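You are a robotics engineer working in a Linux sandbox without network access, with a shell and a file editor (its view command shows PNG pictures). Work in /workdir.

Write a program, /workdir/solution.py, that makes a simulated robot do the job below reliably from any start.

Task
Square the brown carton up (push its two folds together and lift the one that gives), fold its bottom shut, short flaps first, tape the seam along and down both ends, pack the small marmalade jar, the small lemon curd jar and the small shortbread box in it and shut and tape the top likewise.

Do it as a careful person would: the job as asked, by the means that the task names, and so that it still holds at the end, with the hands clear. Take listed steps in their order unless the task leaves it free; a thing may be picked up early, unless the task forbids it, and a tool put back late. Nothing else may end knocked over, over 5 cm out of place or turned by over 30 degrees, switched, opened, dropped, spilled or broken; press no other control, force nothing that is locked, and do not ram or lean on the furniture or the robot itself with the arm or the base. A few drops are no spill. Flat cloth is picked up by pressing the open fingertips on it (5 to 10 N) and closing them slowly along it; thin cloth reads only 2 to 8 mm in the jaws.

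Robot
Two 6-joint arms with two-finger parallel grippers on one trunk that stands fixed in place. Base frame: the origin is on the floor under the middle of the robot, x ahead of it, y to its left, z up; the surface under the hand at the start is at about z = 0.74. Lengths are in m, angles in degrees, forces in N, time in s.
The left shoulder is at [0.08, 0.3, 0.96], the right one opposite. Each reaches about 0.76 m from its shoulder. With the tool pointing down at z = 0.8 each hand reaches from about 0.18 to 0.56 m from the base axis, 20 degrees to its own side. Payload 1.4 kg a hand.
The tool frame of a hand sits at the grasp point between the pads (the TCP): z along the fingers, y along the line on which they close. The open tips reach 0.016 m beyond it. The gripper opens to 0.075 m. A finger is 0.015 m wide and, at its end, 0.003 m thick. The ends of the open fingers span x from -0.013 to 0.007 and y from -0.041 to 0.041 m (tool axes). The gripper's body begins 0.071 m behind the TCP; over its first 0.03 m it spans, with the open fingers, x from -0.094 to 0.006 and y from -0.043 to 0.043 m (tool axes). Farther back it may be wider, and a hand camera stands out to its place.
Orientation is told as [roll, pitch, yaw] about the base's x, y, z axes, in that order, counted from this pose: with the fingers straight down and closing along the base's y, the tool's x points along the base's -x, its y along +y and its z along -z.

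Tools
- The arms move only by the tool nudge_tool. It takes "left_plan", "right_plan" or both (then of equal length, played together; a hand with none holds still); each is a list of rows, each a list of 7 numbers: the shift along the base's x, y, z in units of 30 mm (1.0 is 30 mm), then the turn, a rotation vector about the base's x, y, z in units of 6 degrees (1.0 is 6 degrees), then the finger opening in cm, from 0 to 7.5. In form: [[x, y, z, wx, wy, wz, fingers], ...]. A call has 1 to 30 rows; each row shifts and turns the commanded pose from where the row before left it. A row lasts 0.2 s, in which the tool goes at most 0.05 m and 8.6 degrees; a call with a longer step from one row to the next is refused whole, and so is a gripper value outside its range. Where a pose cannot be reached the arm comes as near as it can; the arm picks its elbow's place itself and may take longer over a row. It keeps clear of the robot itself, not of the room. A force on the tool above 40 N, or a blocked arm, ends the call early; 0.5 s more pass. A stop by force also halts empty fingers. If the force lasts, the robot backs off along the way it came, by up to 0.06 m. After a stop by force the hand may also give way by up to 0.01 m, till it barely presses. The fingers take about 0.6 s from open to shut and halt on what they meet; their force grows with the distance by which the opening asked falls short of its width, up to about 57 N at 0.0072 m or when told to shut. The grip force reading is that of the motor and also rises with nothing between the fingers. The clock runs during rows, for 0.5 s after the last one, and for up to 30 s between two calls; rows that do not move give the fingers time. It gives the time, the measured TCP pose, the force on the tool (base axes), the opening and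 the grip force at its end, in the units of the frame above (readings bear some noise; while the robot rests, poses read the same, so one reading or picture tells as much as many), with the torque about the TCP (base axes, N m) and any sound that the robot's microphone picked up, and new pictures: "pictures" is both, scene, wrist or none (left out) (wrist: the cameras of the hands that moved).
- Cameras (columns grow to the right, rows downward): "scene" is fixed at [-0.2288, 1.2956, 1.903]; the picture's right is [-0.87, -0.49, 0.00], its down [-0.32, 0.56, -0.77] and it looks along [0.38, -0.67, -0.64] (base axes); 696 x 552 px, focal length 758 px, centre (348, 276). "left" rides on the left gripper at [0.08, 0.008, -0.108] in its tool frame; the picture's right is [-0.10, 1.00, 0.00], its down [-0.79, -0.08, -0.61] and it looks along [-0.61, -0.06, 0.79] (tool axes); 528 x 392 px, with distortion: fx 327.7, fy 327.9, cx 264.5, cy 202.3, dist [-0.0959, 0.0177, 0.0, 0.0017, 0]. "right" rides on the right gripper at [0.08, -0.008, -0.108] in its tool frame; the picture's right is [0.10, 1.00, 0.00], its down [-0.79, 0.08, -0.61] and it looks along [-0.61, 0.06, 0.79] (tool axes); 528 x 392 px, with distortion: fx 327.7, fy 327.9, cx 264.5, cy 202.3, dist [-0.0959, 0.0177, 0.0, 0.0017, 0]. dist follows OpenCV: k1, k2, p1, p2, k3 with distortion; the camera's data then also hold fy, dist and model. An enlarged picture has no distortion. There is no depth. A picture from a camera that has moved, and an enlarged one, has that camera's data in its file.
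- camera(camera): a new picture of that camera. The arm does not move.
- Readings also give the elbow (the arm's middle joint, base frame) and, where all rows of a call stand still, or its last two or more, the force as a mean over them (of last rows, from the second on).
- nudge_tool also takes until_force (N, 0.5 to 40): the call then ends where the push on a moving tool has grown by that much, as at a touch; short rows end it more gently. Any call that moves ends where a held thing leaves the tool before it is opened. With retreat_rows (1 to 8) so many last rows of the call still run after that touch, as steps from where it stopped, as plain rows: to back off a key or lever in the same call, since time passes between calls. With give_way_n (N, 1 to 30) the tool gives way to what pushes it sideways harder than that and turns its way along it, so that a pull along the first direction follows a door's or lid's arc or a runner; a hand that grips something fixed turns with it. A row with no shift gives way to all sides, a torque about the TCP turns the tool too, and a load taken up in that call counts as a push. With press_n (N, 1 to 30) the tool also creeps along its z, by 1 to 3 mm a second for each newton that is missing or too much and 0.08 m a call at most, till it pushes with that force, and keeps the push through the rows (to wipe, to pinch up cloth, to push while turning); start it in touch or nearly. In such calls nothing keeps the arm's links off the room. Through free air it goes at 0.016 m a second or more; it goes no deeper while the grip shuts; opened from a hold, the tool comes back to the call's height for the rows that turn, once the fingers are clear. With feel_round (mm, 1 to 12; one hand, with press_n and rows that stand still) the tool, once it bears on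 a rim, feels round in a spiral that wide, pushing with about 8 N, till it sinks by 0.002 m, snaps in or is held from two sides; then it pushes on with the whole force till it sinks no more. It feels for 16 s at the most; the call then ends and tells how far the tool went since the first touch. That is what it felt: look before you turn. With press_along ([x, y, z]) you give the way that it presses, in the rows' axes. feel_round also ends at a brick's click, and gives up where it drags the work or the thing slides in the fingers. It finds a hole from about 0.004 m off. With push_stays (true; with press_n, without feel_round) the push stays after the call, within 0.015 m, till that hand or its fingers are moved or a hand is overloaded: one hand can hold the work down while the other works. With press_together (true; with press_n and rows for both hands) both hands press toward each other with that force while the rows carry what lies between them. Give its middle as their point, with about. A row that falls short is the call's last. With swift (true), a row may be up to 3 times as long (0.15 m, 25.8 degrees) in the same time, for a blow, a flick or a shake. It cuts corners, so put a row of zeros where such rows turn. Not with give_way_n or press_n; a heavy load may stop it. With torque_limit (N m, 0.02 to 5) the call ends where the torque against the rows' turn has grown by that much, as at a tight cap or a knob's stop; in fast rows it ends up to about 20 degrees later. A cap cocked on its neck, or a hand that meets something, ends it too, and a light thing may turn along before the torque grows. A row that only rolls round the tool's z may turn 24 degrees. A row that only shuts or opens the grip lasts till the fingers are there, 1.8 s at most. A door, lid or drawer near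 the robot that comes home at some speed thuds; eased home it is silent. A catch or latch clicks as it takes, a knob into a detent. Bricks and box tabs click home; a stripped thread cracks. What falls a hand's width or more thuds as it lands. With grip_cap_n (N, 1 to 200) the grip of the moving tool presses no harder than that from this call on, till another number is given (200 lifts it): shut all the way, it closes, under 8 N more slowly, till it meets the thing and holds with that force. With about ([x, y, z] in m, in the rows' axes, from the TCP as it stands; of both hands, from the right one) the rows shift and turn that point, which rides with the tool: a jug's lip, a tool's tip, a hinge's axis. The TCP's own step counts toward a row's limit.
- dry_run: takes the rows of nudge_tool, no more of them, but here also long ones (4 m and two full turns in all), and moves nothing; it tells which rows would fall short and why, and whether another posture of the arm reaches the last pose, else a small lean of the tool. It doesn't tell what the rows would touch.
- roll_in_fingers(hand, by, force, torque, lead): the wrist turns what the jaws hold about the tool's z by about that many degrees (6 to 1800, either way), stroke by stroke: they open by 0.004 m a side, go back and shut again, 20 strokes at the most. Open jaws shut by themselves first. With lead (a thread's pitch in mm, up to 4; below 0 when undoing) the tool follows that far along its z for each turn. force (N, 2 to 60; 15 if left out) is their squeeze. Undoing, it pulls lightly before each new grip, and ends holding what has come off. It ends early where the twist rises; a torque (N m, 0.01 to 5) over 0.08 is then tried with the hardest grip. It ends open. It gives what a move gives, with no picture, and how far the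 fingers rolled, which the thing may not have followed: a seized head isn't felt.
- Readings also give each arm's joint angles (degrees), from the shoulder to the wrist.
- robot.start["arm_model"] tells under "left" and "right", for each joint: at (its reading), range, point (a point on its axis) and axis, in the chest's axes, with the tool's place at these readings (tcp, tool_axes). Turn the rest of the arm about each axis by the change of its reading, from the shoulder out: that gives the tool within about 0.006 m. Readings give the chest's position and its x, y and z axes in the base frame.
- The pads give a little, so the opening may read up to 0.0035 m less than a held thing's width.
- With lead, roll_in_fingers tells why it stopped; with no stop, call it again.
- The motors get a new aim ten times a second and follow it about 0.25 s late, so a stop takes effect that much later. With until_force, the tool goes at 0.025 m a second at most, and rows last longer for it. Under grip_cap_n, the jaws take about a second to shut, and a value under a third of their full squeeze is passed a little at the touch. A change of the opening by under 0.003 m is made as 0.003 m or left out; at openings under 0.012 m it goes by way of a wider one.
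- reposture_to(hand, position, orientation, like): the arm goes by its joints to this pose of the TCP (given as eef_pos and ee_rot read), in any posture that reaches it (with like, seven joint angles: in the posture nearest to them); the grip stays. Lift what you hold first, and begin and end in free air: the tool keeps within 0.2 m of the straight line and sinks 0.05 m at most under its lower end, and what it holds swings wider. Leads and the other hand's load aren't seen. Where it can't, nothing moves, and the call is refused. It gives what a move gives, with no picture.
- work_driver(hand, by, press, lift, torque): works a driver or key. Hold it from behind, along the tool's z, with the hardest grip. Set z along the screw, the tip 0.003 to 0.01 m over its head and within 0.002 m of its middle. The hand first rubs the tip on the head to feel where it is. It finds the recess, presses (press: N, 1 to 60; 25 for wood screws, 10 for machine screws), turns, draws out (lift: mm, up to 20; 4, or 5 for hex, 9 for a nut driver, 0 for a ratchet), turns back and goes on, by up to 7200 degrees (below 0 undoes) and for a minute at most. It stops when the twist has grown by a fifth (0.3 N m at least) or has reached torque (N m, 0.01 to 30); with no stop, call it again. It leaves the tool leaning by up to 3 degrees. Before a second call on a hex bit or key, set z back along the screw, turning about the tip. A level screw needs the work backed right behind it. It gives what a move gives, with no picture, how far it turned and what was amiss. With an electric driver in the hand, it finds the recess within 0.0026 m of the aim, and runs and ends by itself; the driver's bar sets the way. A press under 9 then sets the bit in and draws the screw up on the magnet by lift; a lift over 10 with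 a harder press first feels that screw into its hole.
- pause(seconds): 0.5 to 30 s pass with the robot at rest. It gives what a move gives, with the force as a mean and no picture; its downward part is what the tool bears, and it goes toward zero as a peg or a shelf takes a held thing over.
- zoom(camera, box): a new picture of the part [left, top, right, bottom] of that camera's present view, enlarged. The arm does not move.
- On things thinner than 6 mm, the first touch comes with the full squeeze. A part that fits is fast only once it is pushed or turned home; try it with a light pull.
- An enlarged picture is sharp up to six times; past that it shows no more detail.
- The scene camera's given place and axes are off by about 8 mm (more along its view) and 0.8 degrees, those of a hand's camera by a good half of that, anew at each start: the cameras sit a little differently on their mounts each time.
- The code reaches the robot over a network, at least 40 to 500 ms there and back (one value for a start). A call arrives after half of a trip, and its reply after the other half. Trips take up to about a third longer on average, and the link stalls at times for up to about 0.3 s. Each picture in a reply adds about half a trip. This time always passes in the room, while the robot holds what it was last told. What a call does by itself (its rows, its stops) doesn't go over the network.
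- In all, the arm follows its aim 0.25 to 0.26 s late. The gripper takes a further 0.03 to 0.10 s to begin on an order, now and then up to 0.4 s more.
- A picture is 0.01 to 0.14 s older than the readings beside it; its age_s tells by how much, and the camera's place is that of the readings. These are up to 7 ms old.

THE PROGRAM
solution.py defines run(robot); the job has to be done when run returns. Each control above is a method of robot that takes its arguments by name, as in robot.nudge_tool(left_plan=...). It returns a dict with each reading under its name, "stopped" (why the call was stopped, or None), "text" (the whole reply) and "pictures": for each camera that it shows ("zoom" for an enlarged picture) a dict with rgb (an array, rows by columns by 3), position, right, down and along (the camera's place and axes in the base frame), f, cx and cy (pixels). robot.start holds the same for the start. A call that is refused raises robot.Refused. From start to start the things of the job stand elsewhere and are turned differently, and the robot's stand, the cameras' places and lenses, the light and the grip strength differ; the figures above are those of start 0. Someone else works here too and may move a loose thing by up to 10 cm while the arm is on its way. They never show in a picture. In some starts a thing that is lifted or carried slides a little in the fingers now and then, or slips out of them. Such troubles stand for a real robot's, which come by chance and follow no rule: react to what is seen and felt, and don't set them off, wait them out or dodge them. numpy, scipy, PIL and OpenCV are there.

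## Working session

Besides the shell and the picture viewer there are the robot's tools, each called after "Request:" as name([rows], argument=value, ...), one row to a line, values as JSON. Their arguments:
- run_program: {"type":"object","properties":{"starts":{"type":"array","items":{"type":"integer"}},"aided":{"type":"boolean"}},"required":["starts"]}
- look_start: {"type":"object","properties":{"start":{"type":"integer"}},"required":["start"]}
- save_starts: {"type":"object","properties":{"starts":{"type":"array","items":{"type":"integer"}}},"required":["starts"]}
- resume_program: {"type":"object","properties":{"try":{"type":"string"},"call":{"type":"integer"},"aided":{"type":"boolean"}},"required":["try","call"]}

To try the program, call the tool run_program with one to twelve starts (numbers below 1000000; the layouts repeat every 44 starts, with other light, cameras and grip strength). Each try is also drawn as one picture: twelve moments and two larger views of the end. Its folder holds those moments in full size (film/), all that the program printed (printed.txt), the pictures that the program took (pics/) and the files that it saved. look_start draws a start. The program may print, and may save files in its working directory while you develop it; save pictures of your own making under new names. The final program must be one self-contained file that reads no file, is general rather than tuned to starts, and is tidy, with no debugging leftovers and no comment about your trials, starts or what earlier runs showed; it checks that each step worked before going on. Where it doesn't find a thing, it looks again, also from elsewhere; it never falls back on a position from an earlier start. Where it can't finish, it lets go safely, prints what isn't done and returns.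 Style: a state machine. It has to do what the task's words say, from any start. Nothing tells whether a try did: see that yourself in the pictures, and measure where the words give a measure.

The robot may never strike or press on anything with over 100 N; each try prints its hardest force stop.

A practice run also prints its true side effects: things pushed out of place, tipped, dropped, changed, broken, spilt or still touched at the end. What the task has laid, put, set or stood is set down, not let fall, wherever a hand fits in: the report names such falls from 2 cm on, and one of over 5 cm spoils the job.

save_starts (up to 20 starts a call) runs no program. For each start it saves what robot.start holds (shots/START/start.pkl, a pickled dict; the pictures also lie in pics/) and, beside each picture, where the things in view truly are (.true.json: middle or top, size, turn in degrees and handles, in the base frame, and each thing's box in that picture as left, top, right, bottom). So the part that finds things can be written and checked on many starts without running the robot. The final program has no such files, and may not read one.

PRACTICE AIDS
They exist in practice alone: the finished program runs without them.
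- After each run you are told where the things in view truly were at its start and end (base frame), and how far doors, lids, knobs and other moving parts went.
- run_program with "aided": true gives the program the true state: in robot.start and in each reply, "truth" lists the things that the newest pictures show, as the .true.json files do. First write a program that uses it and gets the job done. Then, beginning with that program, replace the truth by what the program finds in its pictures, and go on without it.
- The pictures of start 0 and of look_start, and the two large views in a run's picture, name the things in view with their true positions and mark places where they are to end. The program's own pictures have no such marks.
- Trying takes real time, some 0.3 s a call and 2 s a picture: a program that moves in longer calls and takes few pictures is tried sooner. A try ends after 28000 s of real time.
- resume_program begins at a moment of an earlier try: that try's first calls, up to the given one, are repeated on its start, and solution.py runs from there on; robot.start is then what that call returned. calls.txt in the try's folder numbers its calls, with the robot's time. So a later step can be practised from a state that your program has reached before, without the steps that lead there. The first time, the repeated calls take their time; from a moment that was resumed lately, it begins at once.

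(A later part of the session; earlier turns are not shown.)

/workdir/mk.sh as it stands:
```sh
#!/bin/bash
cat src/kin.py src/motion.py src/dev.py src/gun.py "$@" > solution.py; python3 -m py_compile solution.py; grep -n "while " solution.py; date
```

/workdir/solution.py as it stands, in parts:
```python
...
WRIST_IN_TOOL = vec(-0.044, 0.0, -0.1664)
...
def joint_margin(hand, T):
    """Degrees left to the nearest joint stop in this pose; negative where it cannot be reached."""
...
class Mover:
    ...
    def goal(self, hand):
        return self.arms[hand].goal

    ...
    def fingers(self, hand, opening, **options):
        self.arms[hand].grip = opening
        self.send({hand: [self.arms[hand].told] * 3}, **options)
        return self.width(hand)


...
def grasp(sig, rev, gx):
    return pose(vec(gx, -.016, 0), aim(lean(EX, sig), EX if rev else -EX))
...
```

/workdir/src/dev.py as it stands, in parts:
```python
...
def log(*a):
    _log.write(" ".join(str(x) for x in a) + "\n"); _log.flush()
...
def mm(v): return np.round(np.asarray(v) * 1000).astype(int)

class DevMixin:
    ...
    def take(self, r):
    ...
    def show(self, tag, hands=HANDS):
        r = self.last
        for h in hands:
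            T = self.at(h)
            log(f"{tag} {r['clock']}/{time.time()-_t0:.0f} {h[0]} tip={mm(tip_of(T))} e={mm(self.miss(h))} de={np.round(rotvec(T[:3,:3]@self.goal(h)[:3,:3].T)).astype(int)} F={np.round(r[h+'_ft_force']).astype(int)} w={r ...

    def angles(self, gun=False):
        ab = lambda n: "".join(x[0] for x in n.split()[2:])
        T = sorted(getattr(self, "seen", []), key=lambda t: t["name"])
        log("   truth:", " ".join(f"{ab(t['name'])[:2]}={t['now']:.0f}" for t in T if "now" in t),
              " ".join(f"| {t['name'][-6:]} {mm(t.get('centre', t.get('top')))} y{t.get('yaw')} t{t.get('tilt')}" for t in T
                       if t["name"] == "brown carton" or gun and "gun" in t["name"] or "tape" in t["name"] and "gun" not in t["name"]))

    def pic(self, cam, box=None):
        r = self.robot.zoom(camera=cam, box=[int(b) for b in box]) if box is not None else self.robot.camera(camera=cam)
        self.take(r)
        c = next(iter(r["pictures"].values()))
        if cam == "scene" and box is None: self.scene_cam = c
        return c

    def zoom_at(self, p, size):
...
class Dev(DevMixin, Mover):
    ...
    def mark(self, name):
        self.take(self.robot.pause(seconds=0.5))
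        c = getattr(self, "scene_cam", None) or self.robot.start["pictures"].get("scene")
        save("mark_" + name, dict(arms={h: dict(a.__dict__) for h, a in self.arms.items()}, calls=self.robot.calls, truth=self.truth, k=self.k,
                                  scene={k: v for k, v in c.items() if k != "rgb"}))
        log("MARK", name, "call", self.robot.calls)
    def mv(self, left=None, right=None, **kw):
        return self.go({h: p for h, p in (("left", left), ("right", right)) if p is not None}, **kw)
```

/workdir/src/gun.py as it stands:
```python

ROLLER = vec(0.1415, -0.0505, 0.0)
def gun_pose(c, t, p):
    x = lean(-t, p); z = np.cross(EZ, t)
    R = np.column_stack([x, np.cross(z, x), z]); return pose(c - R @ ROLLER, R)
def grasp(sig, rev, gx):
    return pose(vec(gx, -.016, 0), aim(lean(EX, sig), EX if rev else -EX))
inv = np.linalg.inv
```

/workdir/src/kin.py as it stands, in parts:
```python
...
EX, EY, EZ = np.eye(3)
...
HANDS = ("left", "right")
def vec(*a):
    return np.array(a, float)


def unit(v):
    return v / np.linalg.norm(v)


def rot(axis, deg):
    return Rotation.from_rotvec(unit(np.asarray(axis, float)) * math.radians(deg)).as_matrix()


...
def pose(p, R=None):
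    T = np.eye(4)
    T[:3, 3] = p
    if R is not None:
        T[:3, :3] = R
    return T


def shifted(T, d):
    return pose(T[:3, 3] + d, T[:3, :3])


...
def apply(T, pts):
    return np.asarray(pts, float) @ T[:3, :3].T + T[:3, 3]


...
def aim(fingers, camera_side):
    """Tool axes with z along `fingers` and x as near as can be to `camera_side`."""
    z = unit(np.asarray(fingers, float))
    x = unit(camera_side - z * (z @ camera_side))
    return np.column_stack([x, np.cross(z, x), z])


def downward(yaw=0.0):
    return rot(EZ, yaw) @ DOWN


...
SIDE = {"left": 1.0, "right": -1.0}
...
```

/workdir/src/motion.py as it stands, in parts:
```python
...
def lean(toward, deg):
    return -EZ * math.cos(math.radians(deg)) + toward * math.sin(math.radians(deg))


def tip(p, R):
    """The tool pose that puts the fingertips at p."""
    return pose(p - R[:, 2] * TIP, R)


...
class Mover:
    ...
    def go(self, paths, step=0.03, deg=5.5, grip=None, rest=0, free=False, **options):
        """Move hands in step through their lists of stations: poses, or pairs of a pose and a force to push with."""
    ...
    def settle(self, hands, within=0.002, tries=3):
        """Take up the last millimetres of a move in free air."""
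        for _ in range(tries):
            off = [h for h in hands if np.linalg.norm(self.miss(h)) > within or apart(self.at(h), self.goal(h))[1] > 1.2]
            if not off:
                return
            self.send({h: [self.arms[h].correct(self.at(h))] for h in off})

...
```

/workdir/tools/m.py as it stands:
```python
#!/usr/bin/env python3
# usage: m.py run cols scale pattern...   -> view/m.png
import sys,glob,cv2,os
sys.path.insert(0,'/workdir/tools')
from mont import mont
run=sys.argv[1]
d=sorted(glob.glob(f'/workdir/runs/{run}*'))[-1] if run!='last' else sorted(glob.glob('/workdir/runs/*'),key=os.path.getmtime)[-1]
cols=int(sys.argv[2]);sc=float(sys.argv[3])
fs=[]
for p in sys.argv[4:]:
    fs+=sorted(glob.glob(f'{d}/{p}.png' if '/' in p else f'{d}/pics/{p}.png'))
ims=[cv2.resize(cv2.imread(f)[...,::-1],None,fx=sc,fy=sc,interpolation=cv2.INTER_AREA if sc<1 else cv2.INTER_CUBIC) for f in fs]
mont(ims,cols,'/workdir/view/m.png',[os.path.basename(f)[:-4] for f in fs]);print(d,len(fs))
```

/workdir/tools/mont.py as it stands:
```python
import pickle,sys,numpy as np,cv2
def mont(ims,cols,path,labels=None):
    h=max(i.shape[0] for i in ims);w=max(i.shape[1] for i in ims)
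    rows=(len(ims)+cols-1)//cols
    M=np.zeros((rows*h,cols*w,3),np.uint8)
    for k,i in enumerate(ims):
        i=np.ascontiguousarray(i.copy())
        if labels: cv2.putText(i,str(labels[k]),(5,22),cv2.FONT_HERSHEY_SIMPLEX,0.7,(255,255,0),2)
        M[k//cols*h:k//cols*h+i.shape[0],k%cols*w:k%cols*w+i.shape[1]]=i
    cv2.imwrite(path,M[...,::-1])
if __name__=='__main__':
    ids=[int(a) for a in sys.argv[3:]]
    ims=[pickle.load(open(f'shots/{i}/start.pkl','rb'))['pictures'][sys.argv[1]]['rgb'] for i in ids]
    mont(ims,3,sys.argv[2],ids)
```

View /workdir/view/m2.png

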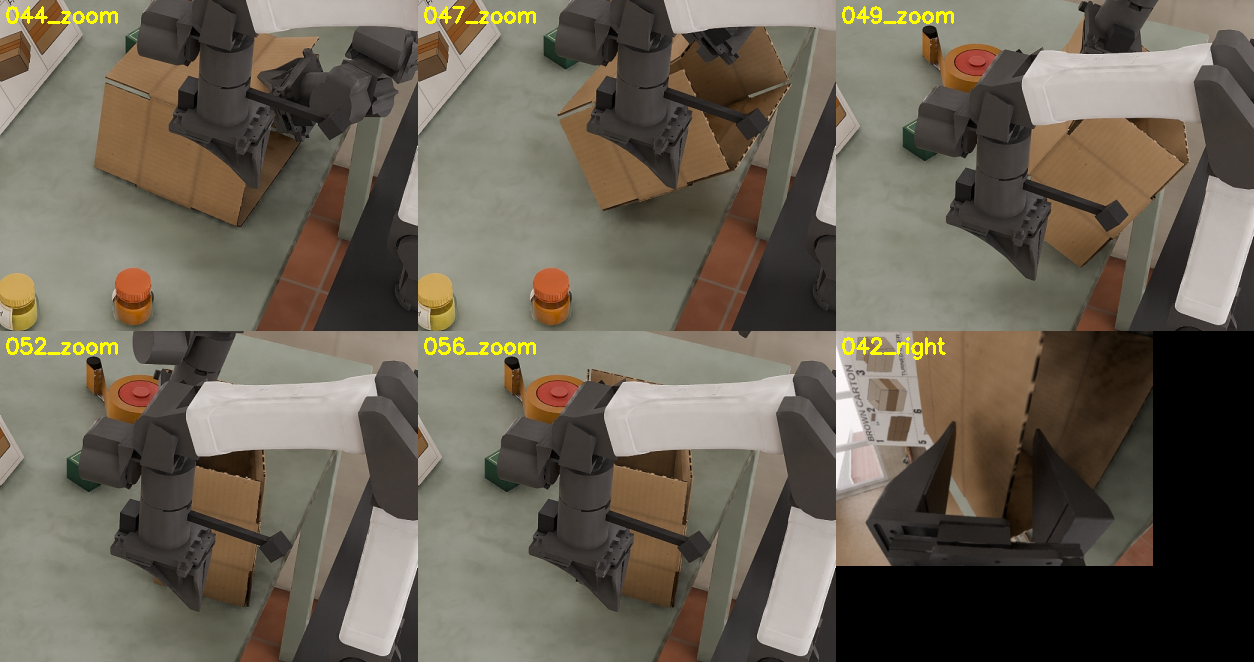

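View /workdir/view/m.png

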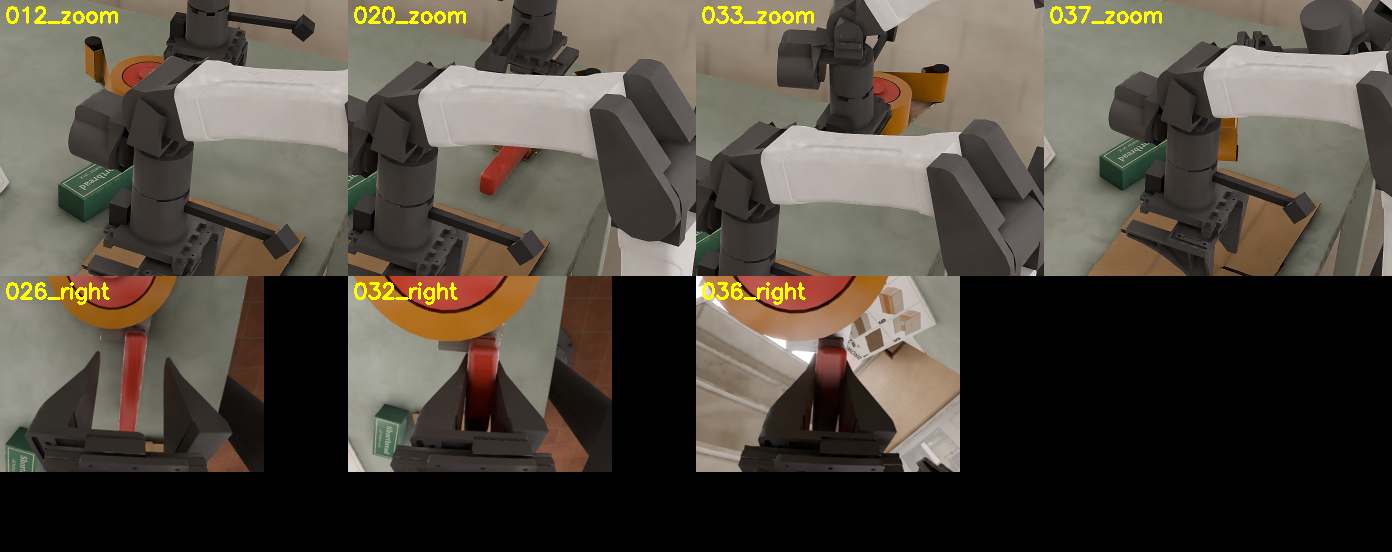

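```bash
cd /workdir
cat runs/023*/pics/000_scene.json | head -30; grep "^{" runs/022*/log.txt | grep bottom | cut -c1-250
```

```text
{"position": [0.0117, 1.2561, 1.9472], "right": [-0.9224, -0.3862, 0.0], "down": [-0.2621, 0.626, -0.7345], "along": [0.2837, -0.6775, -0.6786], "f": 758.3, "cx": 348.0, "cy": 276.0, "age_s": 0.13}{'name': 'brown carton right bottom flap', 'centre': [0.395, -0.12, 0.934], 'handles': [[0.373, -0.121, 0.961]], 'moves': 'turns', 'axis': [-1.0, -0.04, 0.0], 'pivot': [0.395, -0.119, 0.898], 'now': -1.5, 'shut_open': [90.0, 0.0]}
{'name': 'brown carton left bottom flap', 'centre': [0.327, 0.073, 0.934], 'handles': [[0.35, 0.074, 0.961]], 'moves': 'turns', 'axis': [1.0, 0.04, 0.0], 'pivot': [0.327, 0.073, 0.898], 'now': 0.0, 'shut_open': [90.0, 0.0]}
{'name': 'brown carton front bottom flap', 'centre': [0.29, -0.026, 0.938], 'handles': [[0.279, 0.004, 0.965]], 'moves': 'turns', 'axis': [-0.34, 0.94, 0.0], 'pivot': [0.289, -0.026, 0.902], 'now': 0.5, 'shut_open': [90.0, 0.0]}
{'name': 'brown carton back bottom flap', 'centre': [0.432, -0.019, 0.938], 'handles': [[0.443, -0.05, 0.965]], 'moves': 'turns', 'axis': [0.34, -0.94, 0.0], 'pivot': [0.433, -0.019, 0.902], 'now': 0.8, 'shut_open': [90.0, 0.0]}
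```

```bash
cd /workdir && cat > exp/f3.py <<'EOF'
def run(robot):
    (fold if robot.start['clock']>55 else gun)(robot)
AWAY=pose(vec(.12,.58,.96),downward(75))
def fold(robot):
    d=Dev(robot,('022','stand'))
    T=d.truth; A=vec(*T['carton left bottom flap']['pivot']); B=vec(*T['carton right bottom flap']['pivot'])
    u=unit(B-A); w=np.cross(EZ,u); M=(A+B)/2; M[2]=.898
    def at(h,phi,r=0.052,out=0):
        s=-SIDE[h]; a=math.radians(phi); lam=np.interp(phi,(0,90,140),(40,25,12))
        p=M+s*u*(0.1-r*math.sin(a))+EZ*r*math.cos(a)+(s*u*math.cos(a)+EZ*math.sin(a))*(0.005+out)-w*(0.015 if h=='left' else -0.005)
        return tip(p,rot(u,20)@aim(lean(-s*u,lam),-w))
    d.go({h:[shifted(at(h,0,out=.04),EZ*.04),at(h,0,out=.02)] for h in HANDS},grip=0,free=True); d.settle(HANDS,.003,2); d.show('pre')
    for seq in ((0,15,30,45),(60,75,90),(105,120,135),(145,)):
        d.go({h:[at(h,a) for a in seq] for h in HANDS},step=0.01); d.show(seq[-1]); d.pic('right'); d.angles()
    d.go({h:[at(h,a) for a in (130,115,100,85,70)]+[shifted(at(h,70),EZ*.07)] for h in HANDS},step=0.012); d.pic('right'); d.angles()
    d.mv(left=[pose(vec(.3,.3,1),aim(lean(EX,20),-EX)),AWAY],right=pose(vec(.28,-.3,.99),aim(lean(EX,20),-EX))); d.zoom_at(M,.45); d.angles()
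    d.take(robot.pause(seconds=10)); d.robot.calls+=1; d.zoom_at(M,.45); d.angles()
    for t in d.seen:
        if 'bottom' in t['name']: log({k:v for k,v in t.items() if k!='box'})
    d.mark('short')
def gun(robot):
    d=Dev(robot,('023','gun')); r=['right']; V=d.k['V']; a=d.arms['right']
    a.load=4.5; a.load_point=apply(inv(V),vec(-.02,0,0)); a.push_point=apply(inv(V),ROLLER)
    t=rot(EZ,105)@EX; c=vec(.45,-.13,.765)
    P=lambda s,z,p: gun_pose(c+t*s+EZ*z,t,p)@V
    def look(tag,s):
        d.show(tag,r); log('   roller',mm(apply(d.at('right')@inv(V),ROLLER)-c), d.last['right_wrist_torque']); d.zoom_at(c+t*s+EZ*.03,.28); d.angles(1)
    d.mv(left=AWAY); d.mv(right=P(0,.02,10)); d.settle(r); look('above',0)
    d.mv(right=[P(0,0,10),(P(0,0,10),-EZ*8)],step=0.006); look('press',0)
    d.mv(right=[(P(.05,0,30),-EZ*8)],step=0.008); look('5cm',.03)
    d.mv(right=[(P(.12,0,40),-EZ*8)],step=0.008); look('12cm',.08)
    d.mark('laid')
    d.mv(right=[(P(.12,0,20),-EZ*8)],step=0.008); look('p20',.08)
    d.mv(right=[(P(.12,0,0),-EZ*8)],step=0.008); look('p0',.08)
    d.mv(right=[(P(.12,0,-15),-EZ*8)],step=0.008); look('p-15',.08)
    d.mv(right=[P(.13,0.02,-15),P(.15,0.05,0)],step=0.008); look('lift',.08)
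    for t_ in d.seen:
        if 'tape' in t_['name']: log(t_)
EOF
./mk.sh exp/f3.py
```

```text
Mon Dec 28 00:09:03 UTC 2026
```

Request:
resume_program(try="022_start17", call=44, aided=true)

```text
start 17: the program ran to its end; ended at 103 s after 18 calls; force stops 0; side effects: none; picture: runs/024_start17/film.png
truly, at the start (base frame, m): brown carton middle [0.421, 0.073, 0.742], turned -95.0 degrees; small marmalade jar middle [0.397, 0.376, 0.771], turned 36.0 degrees; brown carton inside top [0.382, 0.076, 0.813], turned -95.0 degrees; small lemon curd jar middle [0.524, 0.442, 0.771], turned 104.0 degrees; small shortbread box middle [0.574, -0.13, 0.76], turned 68.0 degrees; brown carton back bottom flap middle [0.329, -0.06, 0.751], turned to 0.0 degrees (shut 90.0, open 0.0); brown carton left bottom flap middle [0.346, 0.109, 0.748], turned to 0.0 degrees (shut 90.0, open 0.0); brown carton back wall middle [0.41, -0.067, 0.751], turned to 178.0 degrees (shut 90.0, open 0.0); brown carton front bottom flap middle [0.34, 0.079, 0.742], turned to 0.0 degrees (shut 90.0, open 0.0); brown carton left wall middle [0.424, 0.103, 0.748], turned to 2.0 degrees (shut 90.0, open 0.0); brown carton back top flap middle [0.491, -0.073, 0.751], turned to 0.0 degrees (shut 90.0, open 0.0); brown carton left top flap middle [0.501, 0.097, 0.748], turned to 0.0 degrees (shut 90.0, open 0.0); brown carton front top flap middle [0.502, 0.066, 0.742], turned to 0.0 degrees (shut 90.0, open 0.0); red tape gun middle [0.532, -0.289, 0.769], turned 3.0 degrees
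truly, at the end (base frame, m): brown carton middle [0.423, -0.059, 0.856], turned -16.0 degrees; small marmalade jar middle [0.397, 0.376, 0.771], turned 36.0 degrees; brown carton inside top [0.442, 0.01, 0.896], turned -16.0 degrees; small lemon curd jar middle [0.524, 0.442, 0.771], turned 104.0 degrees; small shortbread box middle [0.574, -0.13, 0.76], turned 68.0 degrees; brown carton front bottom flap middle [0.423, -0.058, 0.938], turned to 1.5 degrees (shut 90.0, open 0.0); brown carton left bottom flap middle [0.377, 0.019, 0.934], turned to 1.4 degrees (shut 90.0, open 0.0); brown carton front top flap middle [0.423, -0.06, 0.775], turned to -0.7 degrees (shut 90.0, open 0.0); red tape gun middle [0.532, -0.289, 0.769], turned 3.0 degrees; brown carton left wall middle [0.376, 0.02, 0.856], turned to 59.9 degrees (shut 90.0, open 0.0); brown carton left top flap middle [0.376, 0.02, 0.779], turned to 0.0 degrees (shut 90.0, open 0.0); brown carton right bottom flap middle [0.571, -0.037, 0.934], turned to 0.7 degrees (shut 90.0, open 0.0); brown carton right wall middle [0.571, -0.037, 0.856], turned to 59.9 degrees (shut 90.0, open 0.0); brown carton back bottom flap middle [0.525, 0.043, 0.938], turned to -1.5 degrees (shut 90.0, open 0.0); brown carton back wall middle [0.524, 0.042, 0.856], turned to 120.1 degrees (shut 90.0, open 0.0); brown carton right top flap middle [0.571, -0.038, 0.779], turned to -0.0 degrees (shut 90.0, open 0.0)
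truly, parts that move: brown carton back bottom flap turns from 90 (shut) to 0 (open) degrees: 0 at the start, -23 to 13.7 on the way, -1.5 at the end; brown carton left bottom flap turns from 90 (shut) to 0 (open) degrees: 0 at the start, 0 to 5.4 on the way, 1.4 at the end; brown carton back wall turns from 90 (shut) to 0 (open) degrees: 178 at the start, 98.8 to 178 on the way, 120.1 at the end; brown carton front bottom flap turns from 90 (shut) to 0 (open) degrees: 0 at the start, -1.4 to 1.7 on the way, 1.5 at the end; brown carton left wall turns from 90 (shut) to 0 (open) degrees: 2 at the start, 2 to 81.2 on the way, 59.9 at the end; brown carton back top flap turns from 90 (shut) to 0 (open) degrees: 0 at the start, 0 to 4.1 on the way, 1.4 at the end; brown carton left top flap turns from 90 (shut) to 0 (open) degrees: 0 at the start, 0 to 0 on the way, 0 at the end; brown carton front top flap turns from 90 (shut) to 0 (open) degrees: 0 at the start, -0.7 to 1.3 on the way, -0.7 at the end
```

Request:
resume_program(try="023_start17", call=31, aided=true)

```text
start 17: the program ran to its end; ended at 78 s after 21 calls; force stops 0; side effects: gr tape gun is still touched; picture: runs/025_start17/film.png
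truly, at the start (base frame, m): brown carton middle [0.421, 0.073, 0.742], turned -95.0 degrees; small marmalade jar middle [0.397, 0.376, 0.771], turned 36.0 degrees; brown carton inside top [0.382, 0.076, 0.813], turned -95.0 degrees; small lemon curd jar middle [0.524, 0.442, 0.771], turned 104.0 degrees; small shortbread box middle [0.574, -0.13, 0.76], turned 68.0 degrees; brown carton back bottom flap middle [0.329, -0.06, 0.751], turned to 0.0 degrees (shut 90.0, open 0.0); brown carton left bottom flap middle [0.346, 0.109, 0.748], turned to 0.0 degrees (shut 90.0, open 0.0); brown carton back wall middle [0.41, -0.067, 0.751], turned to 178.0 degrees (shut 90.0, open 0.0); brown carton front bottom flap middle [0.34, 0.079, 0.742], turned to 0.0 degrees (shut 90.0, open 0.0); brown carton left wall middle [0.424, 0.103, 0.748], turned to 2.0 degrees (shut 90.0, open 0.0); brown carton back top flap middle [0.491, -0.073, 0.751], turned to 0.0 degrees (shut 90.0, open 0.0); brown carton left top flap middle [0.501, 0.097, 0.748], turned to 0.0 degrees (shut 90.0, open 0.0); brown carton front top flap middle [0.502, 0.066, 0.742], turned to 0.0 degrees (shut 90.0, open 0.0); red tape gun middle [0.532, -0.289, 0.769], turned 3.0 degrees
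truly, at the end (base frame, m): brown carton middle [0.421, 0.073, 0.742], turned -95.0 degrees; small marmalade jar middle [0.397, 0.376, 0.771], turned 36.0 degrees; brown carton inside top [0.382, 0.076, 0.813], turned -95.0 degrees; small lemon curd jar middle [0.524, 0.442, 0.771], turned 104.0 degrees; small shortbread box middle [0.574, -0.13, 0.76], turned 68.0 degrees; red tape gun middle [0.42, -0.04, 0.957], turned -153.0 degrees; brown carton back wall middle [0.41, -0.067, 0.751], turned to 178.0 degrees (shut 90.0, open 0.0); brown carton back top flap middle [0.491, -0.073, 0.751], turned to 0.0 degrees (shut 90.0, open 0.0); brown carton back bottom flap middle [0.329, -0.06, 0.751], turned to 0.0 degrees (shut 90.0, open 0.0); brown carton left wall middle [0.423, 0.103, 0.748], turned to 2.0 degrees (shut 90.0, open 0.0); brown carton front top flap middle [0.502, 0.066, 0.742], turned to 0.1 degrees (shut 90.0, open 0.0); brown carton front bottom flap middle [0.34, 0.079, 0.742], turned to 0.0 degrees (shut 90.0, open 0.0); brown carton left top flap middle [0.501, 0.097, 0.748], turned to 0.0 degrees (shut 90.0, open 0.0); brown carton left bottom flap middle [0.346, 0.109, 0.748], turned to 0.0 degrees (shut 90.0, open 0.0); carton leaflet middle [0.8, 0.104, 0.873], turned -92.0 degrees
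truly, parts that move: brown carton back bottom flap turns from 90 (shut) to 0 (open) degrees: 0 at the start, 0 to 0 on the way, 0 at the end; brown carton left bottom flap turns from 90 (shut) to 0 (open) degrees: 0 at the start, 0 to 0 on the way, 0 at the end; brown carton back wall turns from 90 (shut) to 0 (open) degrees: 178 at the start, 178 to 178 on the way, 178 at the end; brown carton front bottom flap turns from 90 (shut) to 0 (open) degrees: 0 at the start, 0 to 0 on the way, 0 at the end; brown carton left wall turns from 90 (shut) to 0 (open) degrees: 2 at the start, 2 to 2 on the way, 2 at the end; brown carton back top flap turns from 90 (shut) to 0 (open) degrees: 0 at the start, 0 to 0 on the way, 0 at the end; brown carton left top flap turns from 90 (shut) to 0 (open) degrees: 0 at the start, 0 to 0 on the way, 0 at the end; brown carton front top flap turns from 90 (shut) to 0 (open) degrees: 0 at the start, 0 to 0.1 on the way, 0.1 at the end
```

```bash
cd /workdir; cut -c1-260 runs/024*/log.txt; cat runs/025*/log.txt; python3 tools/m.py 024 4 0.5 '*zoom' '0[1-9]?_right'; cp view/m.png view/m2.png;  python3 tools/m.py 025 4 0.5 '*zoom'
```

```text
pre 73.0/54 l tip=[307  90 947] e=[-2  0 -3] de=[ 0  0 -1] F=[ 1 -1  3] w=0.0
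pre 73.0/54 r tip=[ 404 -143  952] e=[4 0 2] de=[ 0 -1  0] F=[-9  2 -2] w=0.0
45 75.2/58 l tip=[315  47 927] e=[-11  13 -12] de=[3 2 0] F=[-6  8 -3] w=0.0
45 75.2/58 r tip=[404 -97 939] e=[20 -9  1] de=[-1 -4 -2] F=[12 -1  3] w=0.0
   truth: bb=-2 bt=0 bw=130 fb=-1 ft=0 lb=4 lt=0 lw=50 rb=6 rt=-0 rw=50 | carton [326 -31 856] y-42.0 t90
90 77.4/63 l tip=[324  22 897] e=[-7  6 -6] de=[1 1 0] F=[-5  7 -1] w=0.0
90 77.4/63 r tip=[383 -70 906] e=[5 0 3] de=[ 0 -1  0] F=[ 1 -3  5] w=0.0
   truth: bb=-2 bt=1 bw=121 fb=2 ft=0 lb=2 lt=0 lw=59 rb=1 rt=-0 rw=59 | carton [376 -57 857] y-24.0 t90
135 79.5/69 l tip=[333  25 872] e=[ 5 -2  7] de=[-1 -2  1] F=[-5  9  1] w=0.0
135 79.5/69 r tip=[395 -77 879] e=[13  4 14] de=[ 2 -3 -1] F=[ 0 -4  6] w=0.0
   truth: bb=-2 bt=2 bw=128 fb=1 ft=-0 lb=2 lt=0 lw=52 rb=1 rt=-0 rw=52 | carton [402 -53 856] y-16.0 t90
145 80.7/72 l tip=[326  33 860] e=[ 0 -1  1] de=[0 0 0] F=[1 0 2] w=0.0
145 80.7/72 r tip=[392 -85 864] e=[9 3 6] de=[ 1 -2 -1] F=[-1  0  4] w=0.0
   truth: bb=-2 bt=2 bw=124 fb=2 ft=-1 lb=1 lt=0 lw=56 rb=1 rt=-0 rw=56 | carton [407 -53 856] y-17.0 t90
   truth: bb=-2 bt=1 bw=120 fb=2 ft=-1 lb=1 lt=0 lw=60 rb=1 rt=-0 rw=60 | carton [423 -59 856] y-16.0 t90
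   truth: bb=-2 bw=120 fb=2 ft=-1 lb=1 lt=0 lw=60 rb=1 rt=-0 rw=60 | carton [423 -59 856] y-16.0 t90
   truth: bb=-2 bw=120 fb=2 ft=-1 lb=1 lt=0 lw=60 rb=1 rt=-0 rw=60 | carton [423 -59 856] y-16.0 t90
{'name': 'brown carton front bottom flap', 'centre': [0.423, -0.058, 0.938], 'handles': [[0.392, -0.049, 0.965]], 'moves': 'turns', 'axis': [-0.96, 0.27, 0.0], 'pivot': [0.423, -0.059, 0.902], 'now': 1.5, 'shut_open': [90.0, 0.0]}
{'name': 'brown carton left bottom flap', 'centre': [0.377, 0.019, 0.934], 'handles': [[0.393, 0.034, 0.961]], 'moves': 'turns', 'axis': [0.72, 0.69, 0.0], 'pivot': [0.376, 0.02, 0.898], 'now': 1.4, 'shut_open': [90.0, 0.0]}
{'name': 'brown carton right bottom flap', 'centre': [0.571, -0.037, 0.934], 'handles': [[0.554, -0.053, 0.961]], 'moves': 'turns', 'axis': [-0.72, -0.69, 0.0], 'pivot': [0.571, -0.038, 0.898], 'now': 0.7, 'shut_open': [90.0, 0.0]}
{'name': 'brown carton back bottom flap', 'centre': [0.525, 0.043, 0.938], 'handles': [[0.556, 0.034, 0.965]], 'moves': 'turns', 'axis': [0.96, -0.27, 0.0], 'pivot': [0.524, 0.042, 0.902], 'now': -1.5, 'shut_open': [90.0, 0.0]}
MARK short call 62
above 54.4/83 r tip=[ 466 -129  972] e=[ 0 -1  2] de=[0 0 0] F=[-7 -6 -6] w=21.8
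   roller [ 2 -2 22] [0.31, -0.1, 0.13]
   truth: bb=0 bt=0 bw=178 fb=0 ft=0 lb=0 lt=0 lw=2 | carton [421  73 742] y-95.0 t0 | pe gun [ 452 -159  932] y-86.0 t88
press 56.8/88 r tip=[ 466 -130  946] e=[ 0 -2 -5] de=[-1  0 -1] F=[-3 -2  8] w=21.8
   roller [-1 -5 -4] [0.07, 0.39, 0.11]
   truth: bb=0 bt=0 bw=178 fb=0 ft=0 lb=0 lt=0 lw=2 | carton [421  73 745] y-95.0 t2 | pe gun [ 452 -161  909] y-87.0 t88
5cm 60.8/95 r tip=[437 -29 936] e=[  1 -11  -4] de=[-2  0 -2] F=[-3 -8  4] w=21.8
   roller [-16  32  -2] [-0.12, -0.24, 0.13]
   truth: bb=0 bt=0 bw=178 fb=-0 ft=0 lb=0 lt=0 lw=2 | carton [421  73 745] y-95.0 t2 | pe gun [428 -73 909] y-81.0 t87
12cm 64.5/102 r tip=[412  74 928] e=[ 2 -4  2] de=[ 0  0 -1] F=[-2 -7  3] w=21.8
   roller [-31 111   2] [-0.24, -0.17, 0.1]
   truth: bb=0 bt=0 bw=178 fb=0 ft=0 lb=0 lt=0 lw=2 | carton [421  73 742] y-95.0 t0 | pe gun [407  27 904] y-78.0 t88
MARK laid call 44
p20 68.4/109 r tip=[428  18 950] e=[ 1 -1  2] de=[-1 -1 -1] F=[3 7 1] w=21.8
   roller [-28 113   2] [-0.28, -0.17, -0.1]
   truth: bb=0 bt=0 bw=178 fb=0 ft=0 lb=0 lt=0 lw=2 | carton [421  73 742] y-95.0 t0 | pe gun [417 -18 914] y-79.0 t88
p0 71.1/113 r tip=[444 -46 949] e=[ 1 -3  2] de=[-1 -1 -1] F=[5 6 2] w=21.8
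   roller [-28 111   1] [-0.07, 0.0, -0.13]
   truth: bb=0 bt=0 bw=178 fb=0 ft=0 lb=0 lt=0 lw=2 | carton [421  73 742] y-95.0 t0 | pe gun [429 -70 907] y-129.0 t88
p-15 73.5/118 r tip=[456 -92 935] e=[ 1 -4  2] de=[-1 -1 -1] F=[5 5 1] w=21.8
   roller [-26 108   0] [0.27, 0.05, -0.15]
   truth: bb=0 bt=0 bw=178 fb=0 ft=0 lb=0 lt=0 lw=2 | carton [421  73 742] y-95.0 t0 | pe gun [ 437 -105  890] y111.0 t89
lift 77.4/125 r tip=[ 434  -17 1002] e=[-1 -2  5] de=[ 1 -1  0] F=[-4 -9 -6] w=21.8
   roller [-37 145  55] [0.33, -0.06, 0.14]
   truth: bb=0 bt=0 bw=178 fb=0 ft=0 lb=0 lt=0 lw=2 | carton [421  73 742] y-95.0 t0 | pe gun [419 -40 957] y-153.0 t89
{'name': 'red tape gun', 'centre': [0.419, -0.04, 0.957], 'size': [0.307, 0.125, 0.058], 'yaw': -153.0, 'tilt': 89, 'foot_top_z': [0.803, 1.112], 'handles': [[0.417, -0.022, 1.05]]}
/workdir/runs/024_start17 7
/workdir/runs/025_start17 8
```

View /workdir/view/m2.png

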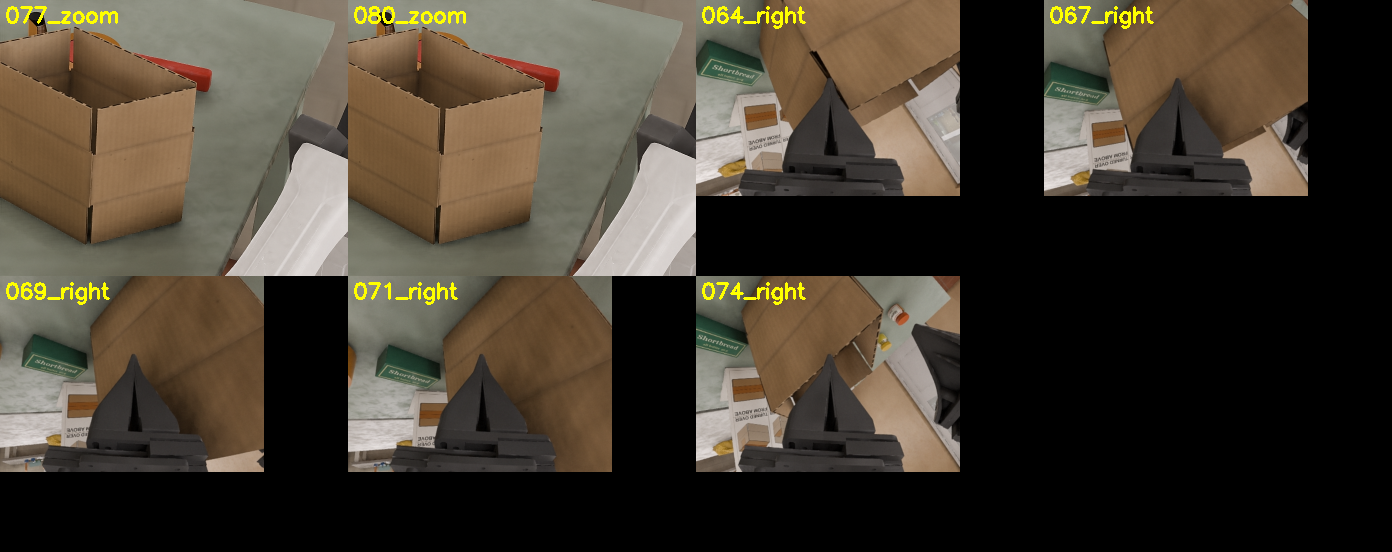

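View /workdir/view/m.png

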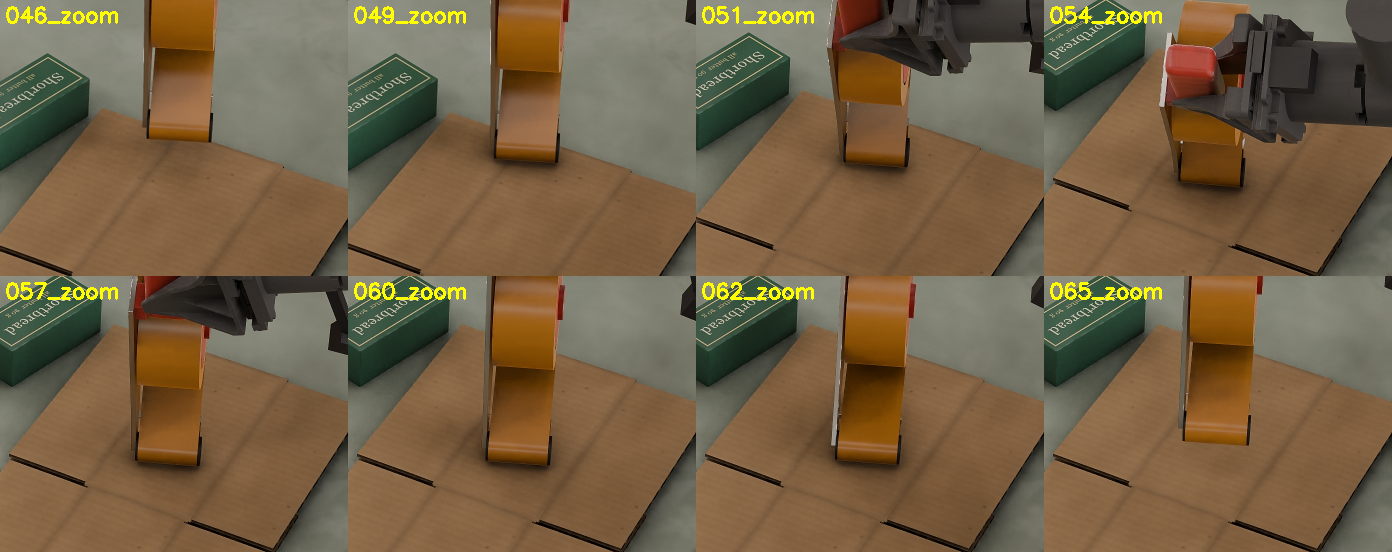

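```bash
cd /workdir && python3 - <<'EOF'
import cv2,numpy as np,glob
a=cv2.imread('runs/025_start17/pics/049_zoom.png')[130:400,230:500]
b=cv2.imread('runs/025_start17/pics/054_zoom.png')[180:450,220:490]
c=cv2.imread('runs/025_start17/pics/062_zoom.png')[180:450,200:470]
cv2.imwrite('view/m2.png',cv2.resize(np.hstack([a,b,c]),None,fx=1.5,fy=1.5,interpolation=cv2.INTER_CUBIC))
EOF
python3 tools/m.py 005 3 0.65 '013_zoom' '015_zoom' '017_zoom' '020_zoom' '022_zoom' '023_zoom'
```

```text
/workdir/runs/005_start1 6
```

View /workdir/view/m2.png

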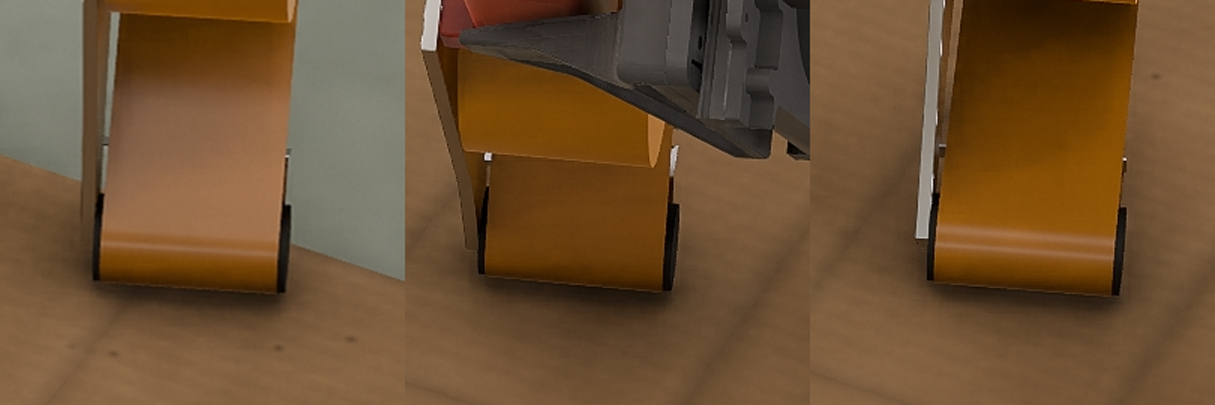

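View /workdir/view/m.png

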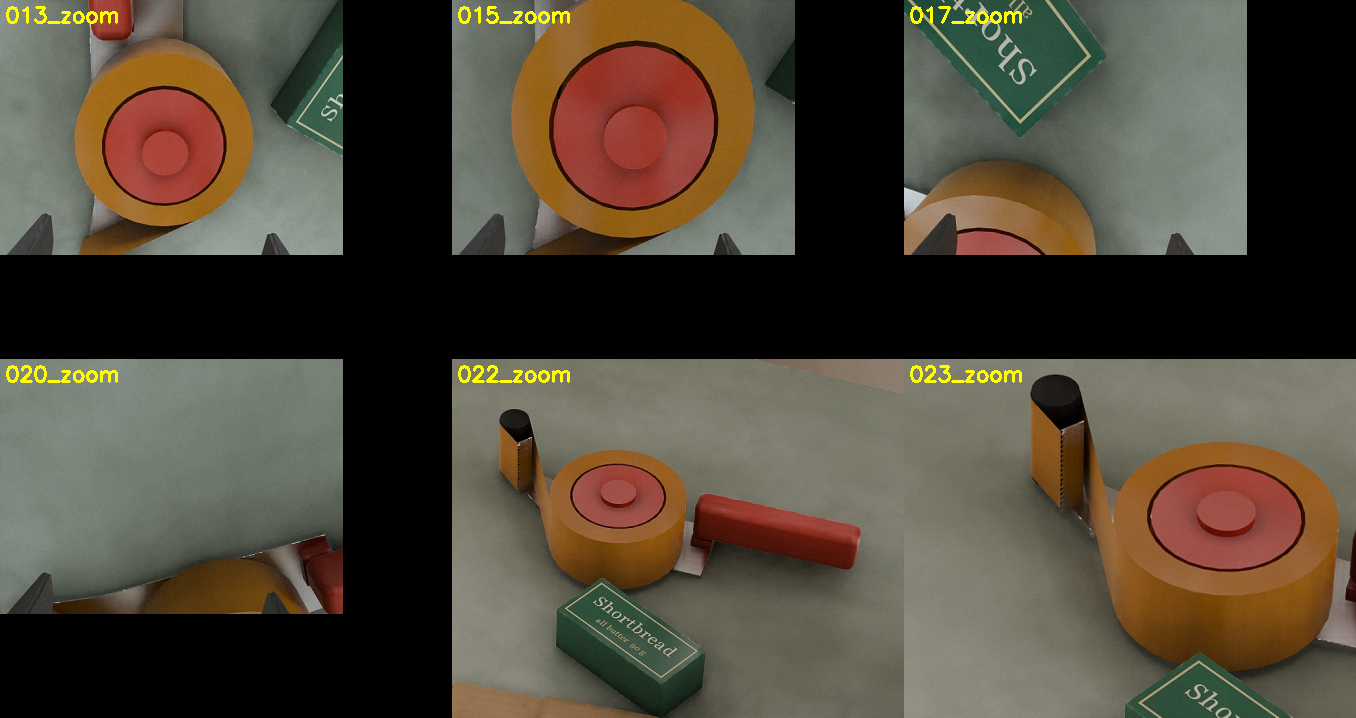

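```bash
cd /workdir
cat > exp/f4.py <<'EOF'
def run(robot):
    (fold if abs(robot.start['right_gripper_width']-.0218)>.004 else gun)(robot)
AWAY=pose(vec(.12,.58,.96),downward(75))
def swing(H,n,r,phi,off):
    a=math.radians(phi); return H+r*(math.sin(a)*n+math.cos(a)*EZ)+off*(math.sin(a)*EZ-math.cos(a)*n)
def pinch_R(w,psi,lam=30):
    u=np.cross(w,EZ); return rot(u,psi)@aim(lean(-u,lam),u)
def stand_at(X,w,a,dz,psi,du=0.03):
    u=np.cross(w,EZ); a=math.radians(a)
    H=X+u*du-w*.072+w*(.144*math.cos(a)-.162*math.sin(a))+EZ*(.144*math.sin(a)+.162*math.cos(a)+dz)
    return pose(H-lean(w,psi)*.045,pinch_R(w,psi))
def short_at(h,M,u,zh,phi,out=0,r=.055,dw=-.015):
    s=SIDE[h]; w=np.cross(EZ,u); lam=np.interp(phi,(0,90,150),(40,25,8))
    return tip(swing(M-s*u*.1+w*dw+EZ*zh,s*u,r,phi,.006+out),rot(u,18)@aim(lean(s*u,lam),-w))
def fold(robot):
    d=Dev(robot,('020','tube')); r=['right']
    c=d.truth['carton']; u=rot(EZ,c['yaw'])@EX; w=np.cross(EZ,u); C=vec(c['centre'][0],c['centre'][1],0.74)
    P=pose(C+u*0.05-w*0.09+EZ*0.152,pinch_R(w,68))
    d.mv(right=[shifted(P,-w*0.04+EZ*0.07),shifted(P,-w*0.05+EZ*0.01)],grip=6,free=True); d.settle(r,0.003,1)
    d.mv(right=P,step=0.015); d.fingers('right',0); d.show('pinch',r); d.pic('scene'); d.angles()
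    u2=rot(EZ,-70)@EX; w2=np.cross(EZ,u2); X=vec(.38,-.04,.74)
    d.mv(right=[shifted(P,EZ*0.04),pose(P[:3,3]+EZ*0.10,pinch_R(w,42)),stand_at(X,w2,28,.02,22)],step=0.02)
    d.mv(right=[stand_at(X,w2,*s) for s in ((26,0,20),(17,0,13),(8,0,6),(0,0,0))],step=0.012); d.settle(r,.003,1); d.show('down',r); d.pic('scene'); d.angles()
    d.mv(right=(d.goal('right'),-EZ*4)); d.mark('held')
    T=d.truth; b=T['carton back bottom flap']; u=rot(EZ,T['carton']['yaw'])@EX; w=np.cross(EZ,u); M=vec(*b['pivot'])-w*.07; M[2]=.74; log('M',mm(M),b)
    L=lambda *a,**k: short_at('left',M,u,.158,*a,**k)
    d.mv(left=[shifted(L(0,.07),EZ*.04),L(0,.05)],grip=0,free=True); d.settle(['left'],.003,1)
    for seq in ((0,),(15,30),(45,60,75,90),(105,120,135),(150,)):
        d.mv(left=[L(a) for a in seq],step=0.01); d.show(seq[-1]); d.zoom_at(M+EZ*.15,.4); d.angles()
    d.mv(left=[L(a) for a in (130,115,100,85,70)]+[shifted(L(70),EZ*.07)],step=0.012); d.pic('left'); d.angles()
    d.k.update(M=M,u=u); d.mark('left')
def gun(robot):
    d=Dev(robot,('023','gun')); r=['right']; V=d.k['V']; a=d.arms['right']
    a.load=4.5; a.load_point=apply(inv(V),vec(-.02,0,0)); a.push_point=apply(inv(V),ROLLER)
    t=rot(EZ,175)@EX; c=vec(.43,.102,.763)
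    P=lambda s,z,p: gun_pose(c+t*s+EZ*z,t,p)@V
    def look(tag,s):
        d.show(tag,r); log('   roller',mm(apply(d.at('right')@inv(V),ROLLER)-c), d.last['right_wrist_torque']); d.zoom_at(c+t*s+EZ*.03,.28); d.angles(1)
    d.mv(left=AWAY); d.mv(right=[P(0,.06,20),P(0,.02,20)]); d.settle(r)
    d.mv(right=[P(0,0,20),(P(0,0,20),-EZ*16)],step=0.006,rest=3); look('press',0)
    d.mv(right=[(P(.08,0,20),-EZ*16)],step=0.008); look('8cm',.03)
    d.mv(right=[P(.08,0,20),P(.09,0.04,20)],step=0.008); look('lift',.03)
    t=rot(EZ,85)@EX; c=vec(.305,-.12,.765)
    d.mv(right=[P(0,.05,0),P(0,.02,-30)]); d.settle(r)
    d.mv(right=[P(0,0,-30),(P(0,0,-30),-EZ*14)],step=0.006,rest=3); look('press',0)
    d.mv(right=[(P(.05,0,0),-EZ*14),(P(.1,0,30),-EZ*14)],step=0.008); look('8cm',.03)
    d.mv(right=[P(.1,0,30),P(.11,0.04,30)],step=0.008); look('lift',.03)
    for t_ in d.seen:
        if 'tape' in t_['name']: log(t_)
EOF
./mk.sh exp/f4.py; python3 - <<'EOF'
import os; os.chdir('/tmp')
exec(open('/workdir/solution.py').read())
m=lambda h,T: round(joint_margin(h,T))
u=rot(EZ,-95)@EX; w=np.cross(EZ,u); C=vec(.425,.071,.74)
P=pose(C+u*0.05-w*0.09+EZ*0.152,pinch_R(w,68)); print(m('right',P),m('right',shifted(P,-w*.05)),m('right',pose(P[:3,3]+EZ*0.10,pinch_R(w,42))))
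u2=rot(EZ,-70)@EX; w2=np.cross(EZ,u2); X=vec(.38,-.04,.74)
print([m('right',stand_at(X,w2,*s)) for s in ((28,.02,22),(26,0,20),(17,0,13),(8,0,6),(0,0,0),(0,.05,0))])
for h in HANDS: print([m(h,short_at(h,X,u2,.158,a)) for a in (0,45,90,135,150)])
V=grasp(15,1,-.045)
t=rot(EZ,175)@EX; c=vec(.43,.102,.763);P=lambda s,z,p: gun_pose(c+t*s+EZ*z,t,p)@V
print([m('right',P(*a)) for a in ((0,.06,20),(0,0,20),(.09,0,20))])
t=rot(EZ,85)@EX; c=vec(.305,-.12,.765)
print([(m('right',P(*a)),mm(apply(P(*a),WRIST_IN_TOOL))) for a in ((0,.05,0),(0,0,-30),(.1,0,30))])
EOF
```

```text
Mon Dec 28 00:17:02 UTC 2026
35 33 61
[37, 39, 30, 19, 6, -90]
[46, 57, 60, 52, 49]
[25, 36, 46, 53, 54]
[51, 51, 42]
[(25, array([ 153, -141, 1087])), (-10, array([ 142, -272,  983])), (11, array([ 174,   98, 1018]))]
```

```bash
cd /workdir && sed -i 's/def pinch_R(w,psi,lam=30)/def pinch_R(w,psi,lam=40)/; s/X=vec(.38,-.04,.74)/X=vec(.37,-.05,.74)/; s/c=vec(.305,-.12,.765)/c=vec(.495,-.10,.765)/; s/P(0,.02,-30)/P(0,.02,-20)/; s/P(0,0,-30)/P(0,0,-20)/g' exp/f4.py && ./mk.sh exp/f4.py; python3 - <<'EOF'
import os; os.chdir('/tmp')
exec(open('/workdir/solution.py').read())
m=lambda h,T: round(joint_margin(h,T))
u=rot(EZ,-95)@EX; w=np.cross(EZ,u); C=vec(.425,.071,.74)
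P=pose(C+u*0.05-w*0.09+EZ*0.152,pinch_R(w,68)); print(m('right',P),m('right',shifted(P,-w*.05)),m('right',pose(P[:3,3]+EZ*0.10,pinch_R(w,42))))
u2=rot(EZ,-70)@EX; w2=np.cross(EZ,u2); X=vec(.37,-.05,.74)
print([m('right',stand_at(X,w2,*s)) for s in ((28,.02,22),(26,0,20),(17,0,13),(8,0,6),(0,0,0),(0,.05,0))])
V=grasp(15,1,-.045)
t=rot(EZ,85)@EX; c=vec(.495,-.10,.765);P=lambda s,z,p: gun_pose(c+t*s+EZ*z,t,p)@V
print([(m('right',P(*a)),mm(apply(P(*a),WRIST_IN_TOOL))) for a in ((0,.05,0),(0,0,-20),(.1,0,30))])
EOF
```

```text
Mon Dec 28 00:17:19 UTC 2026
27 25 52
[34, 34, 31, 21, 10, -4]
[(49, array([ 343, -121, 1087])), (29, array([ 335, -212, 1009])), (25, array([ 364,  118, 1018]))]
```

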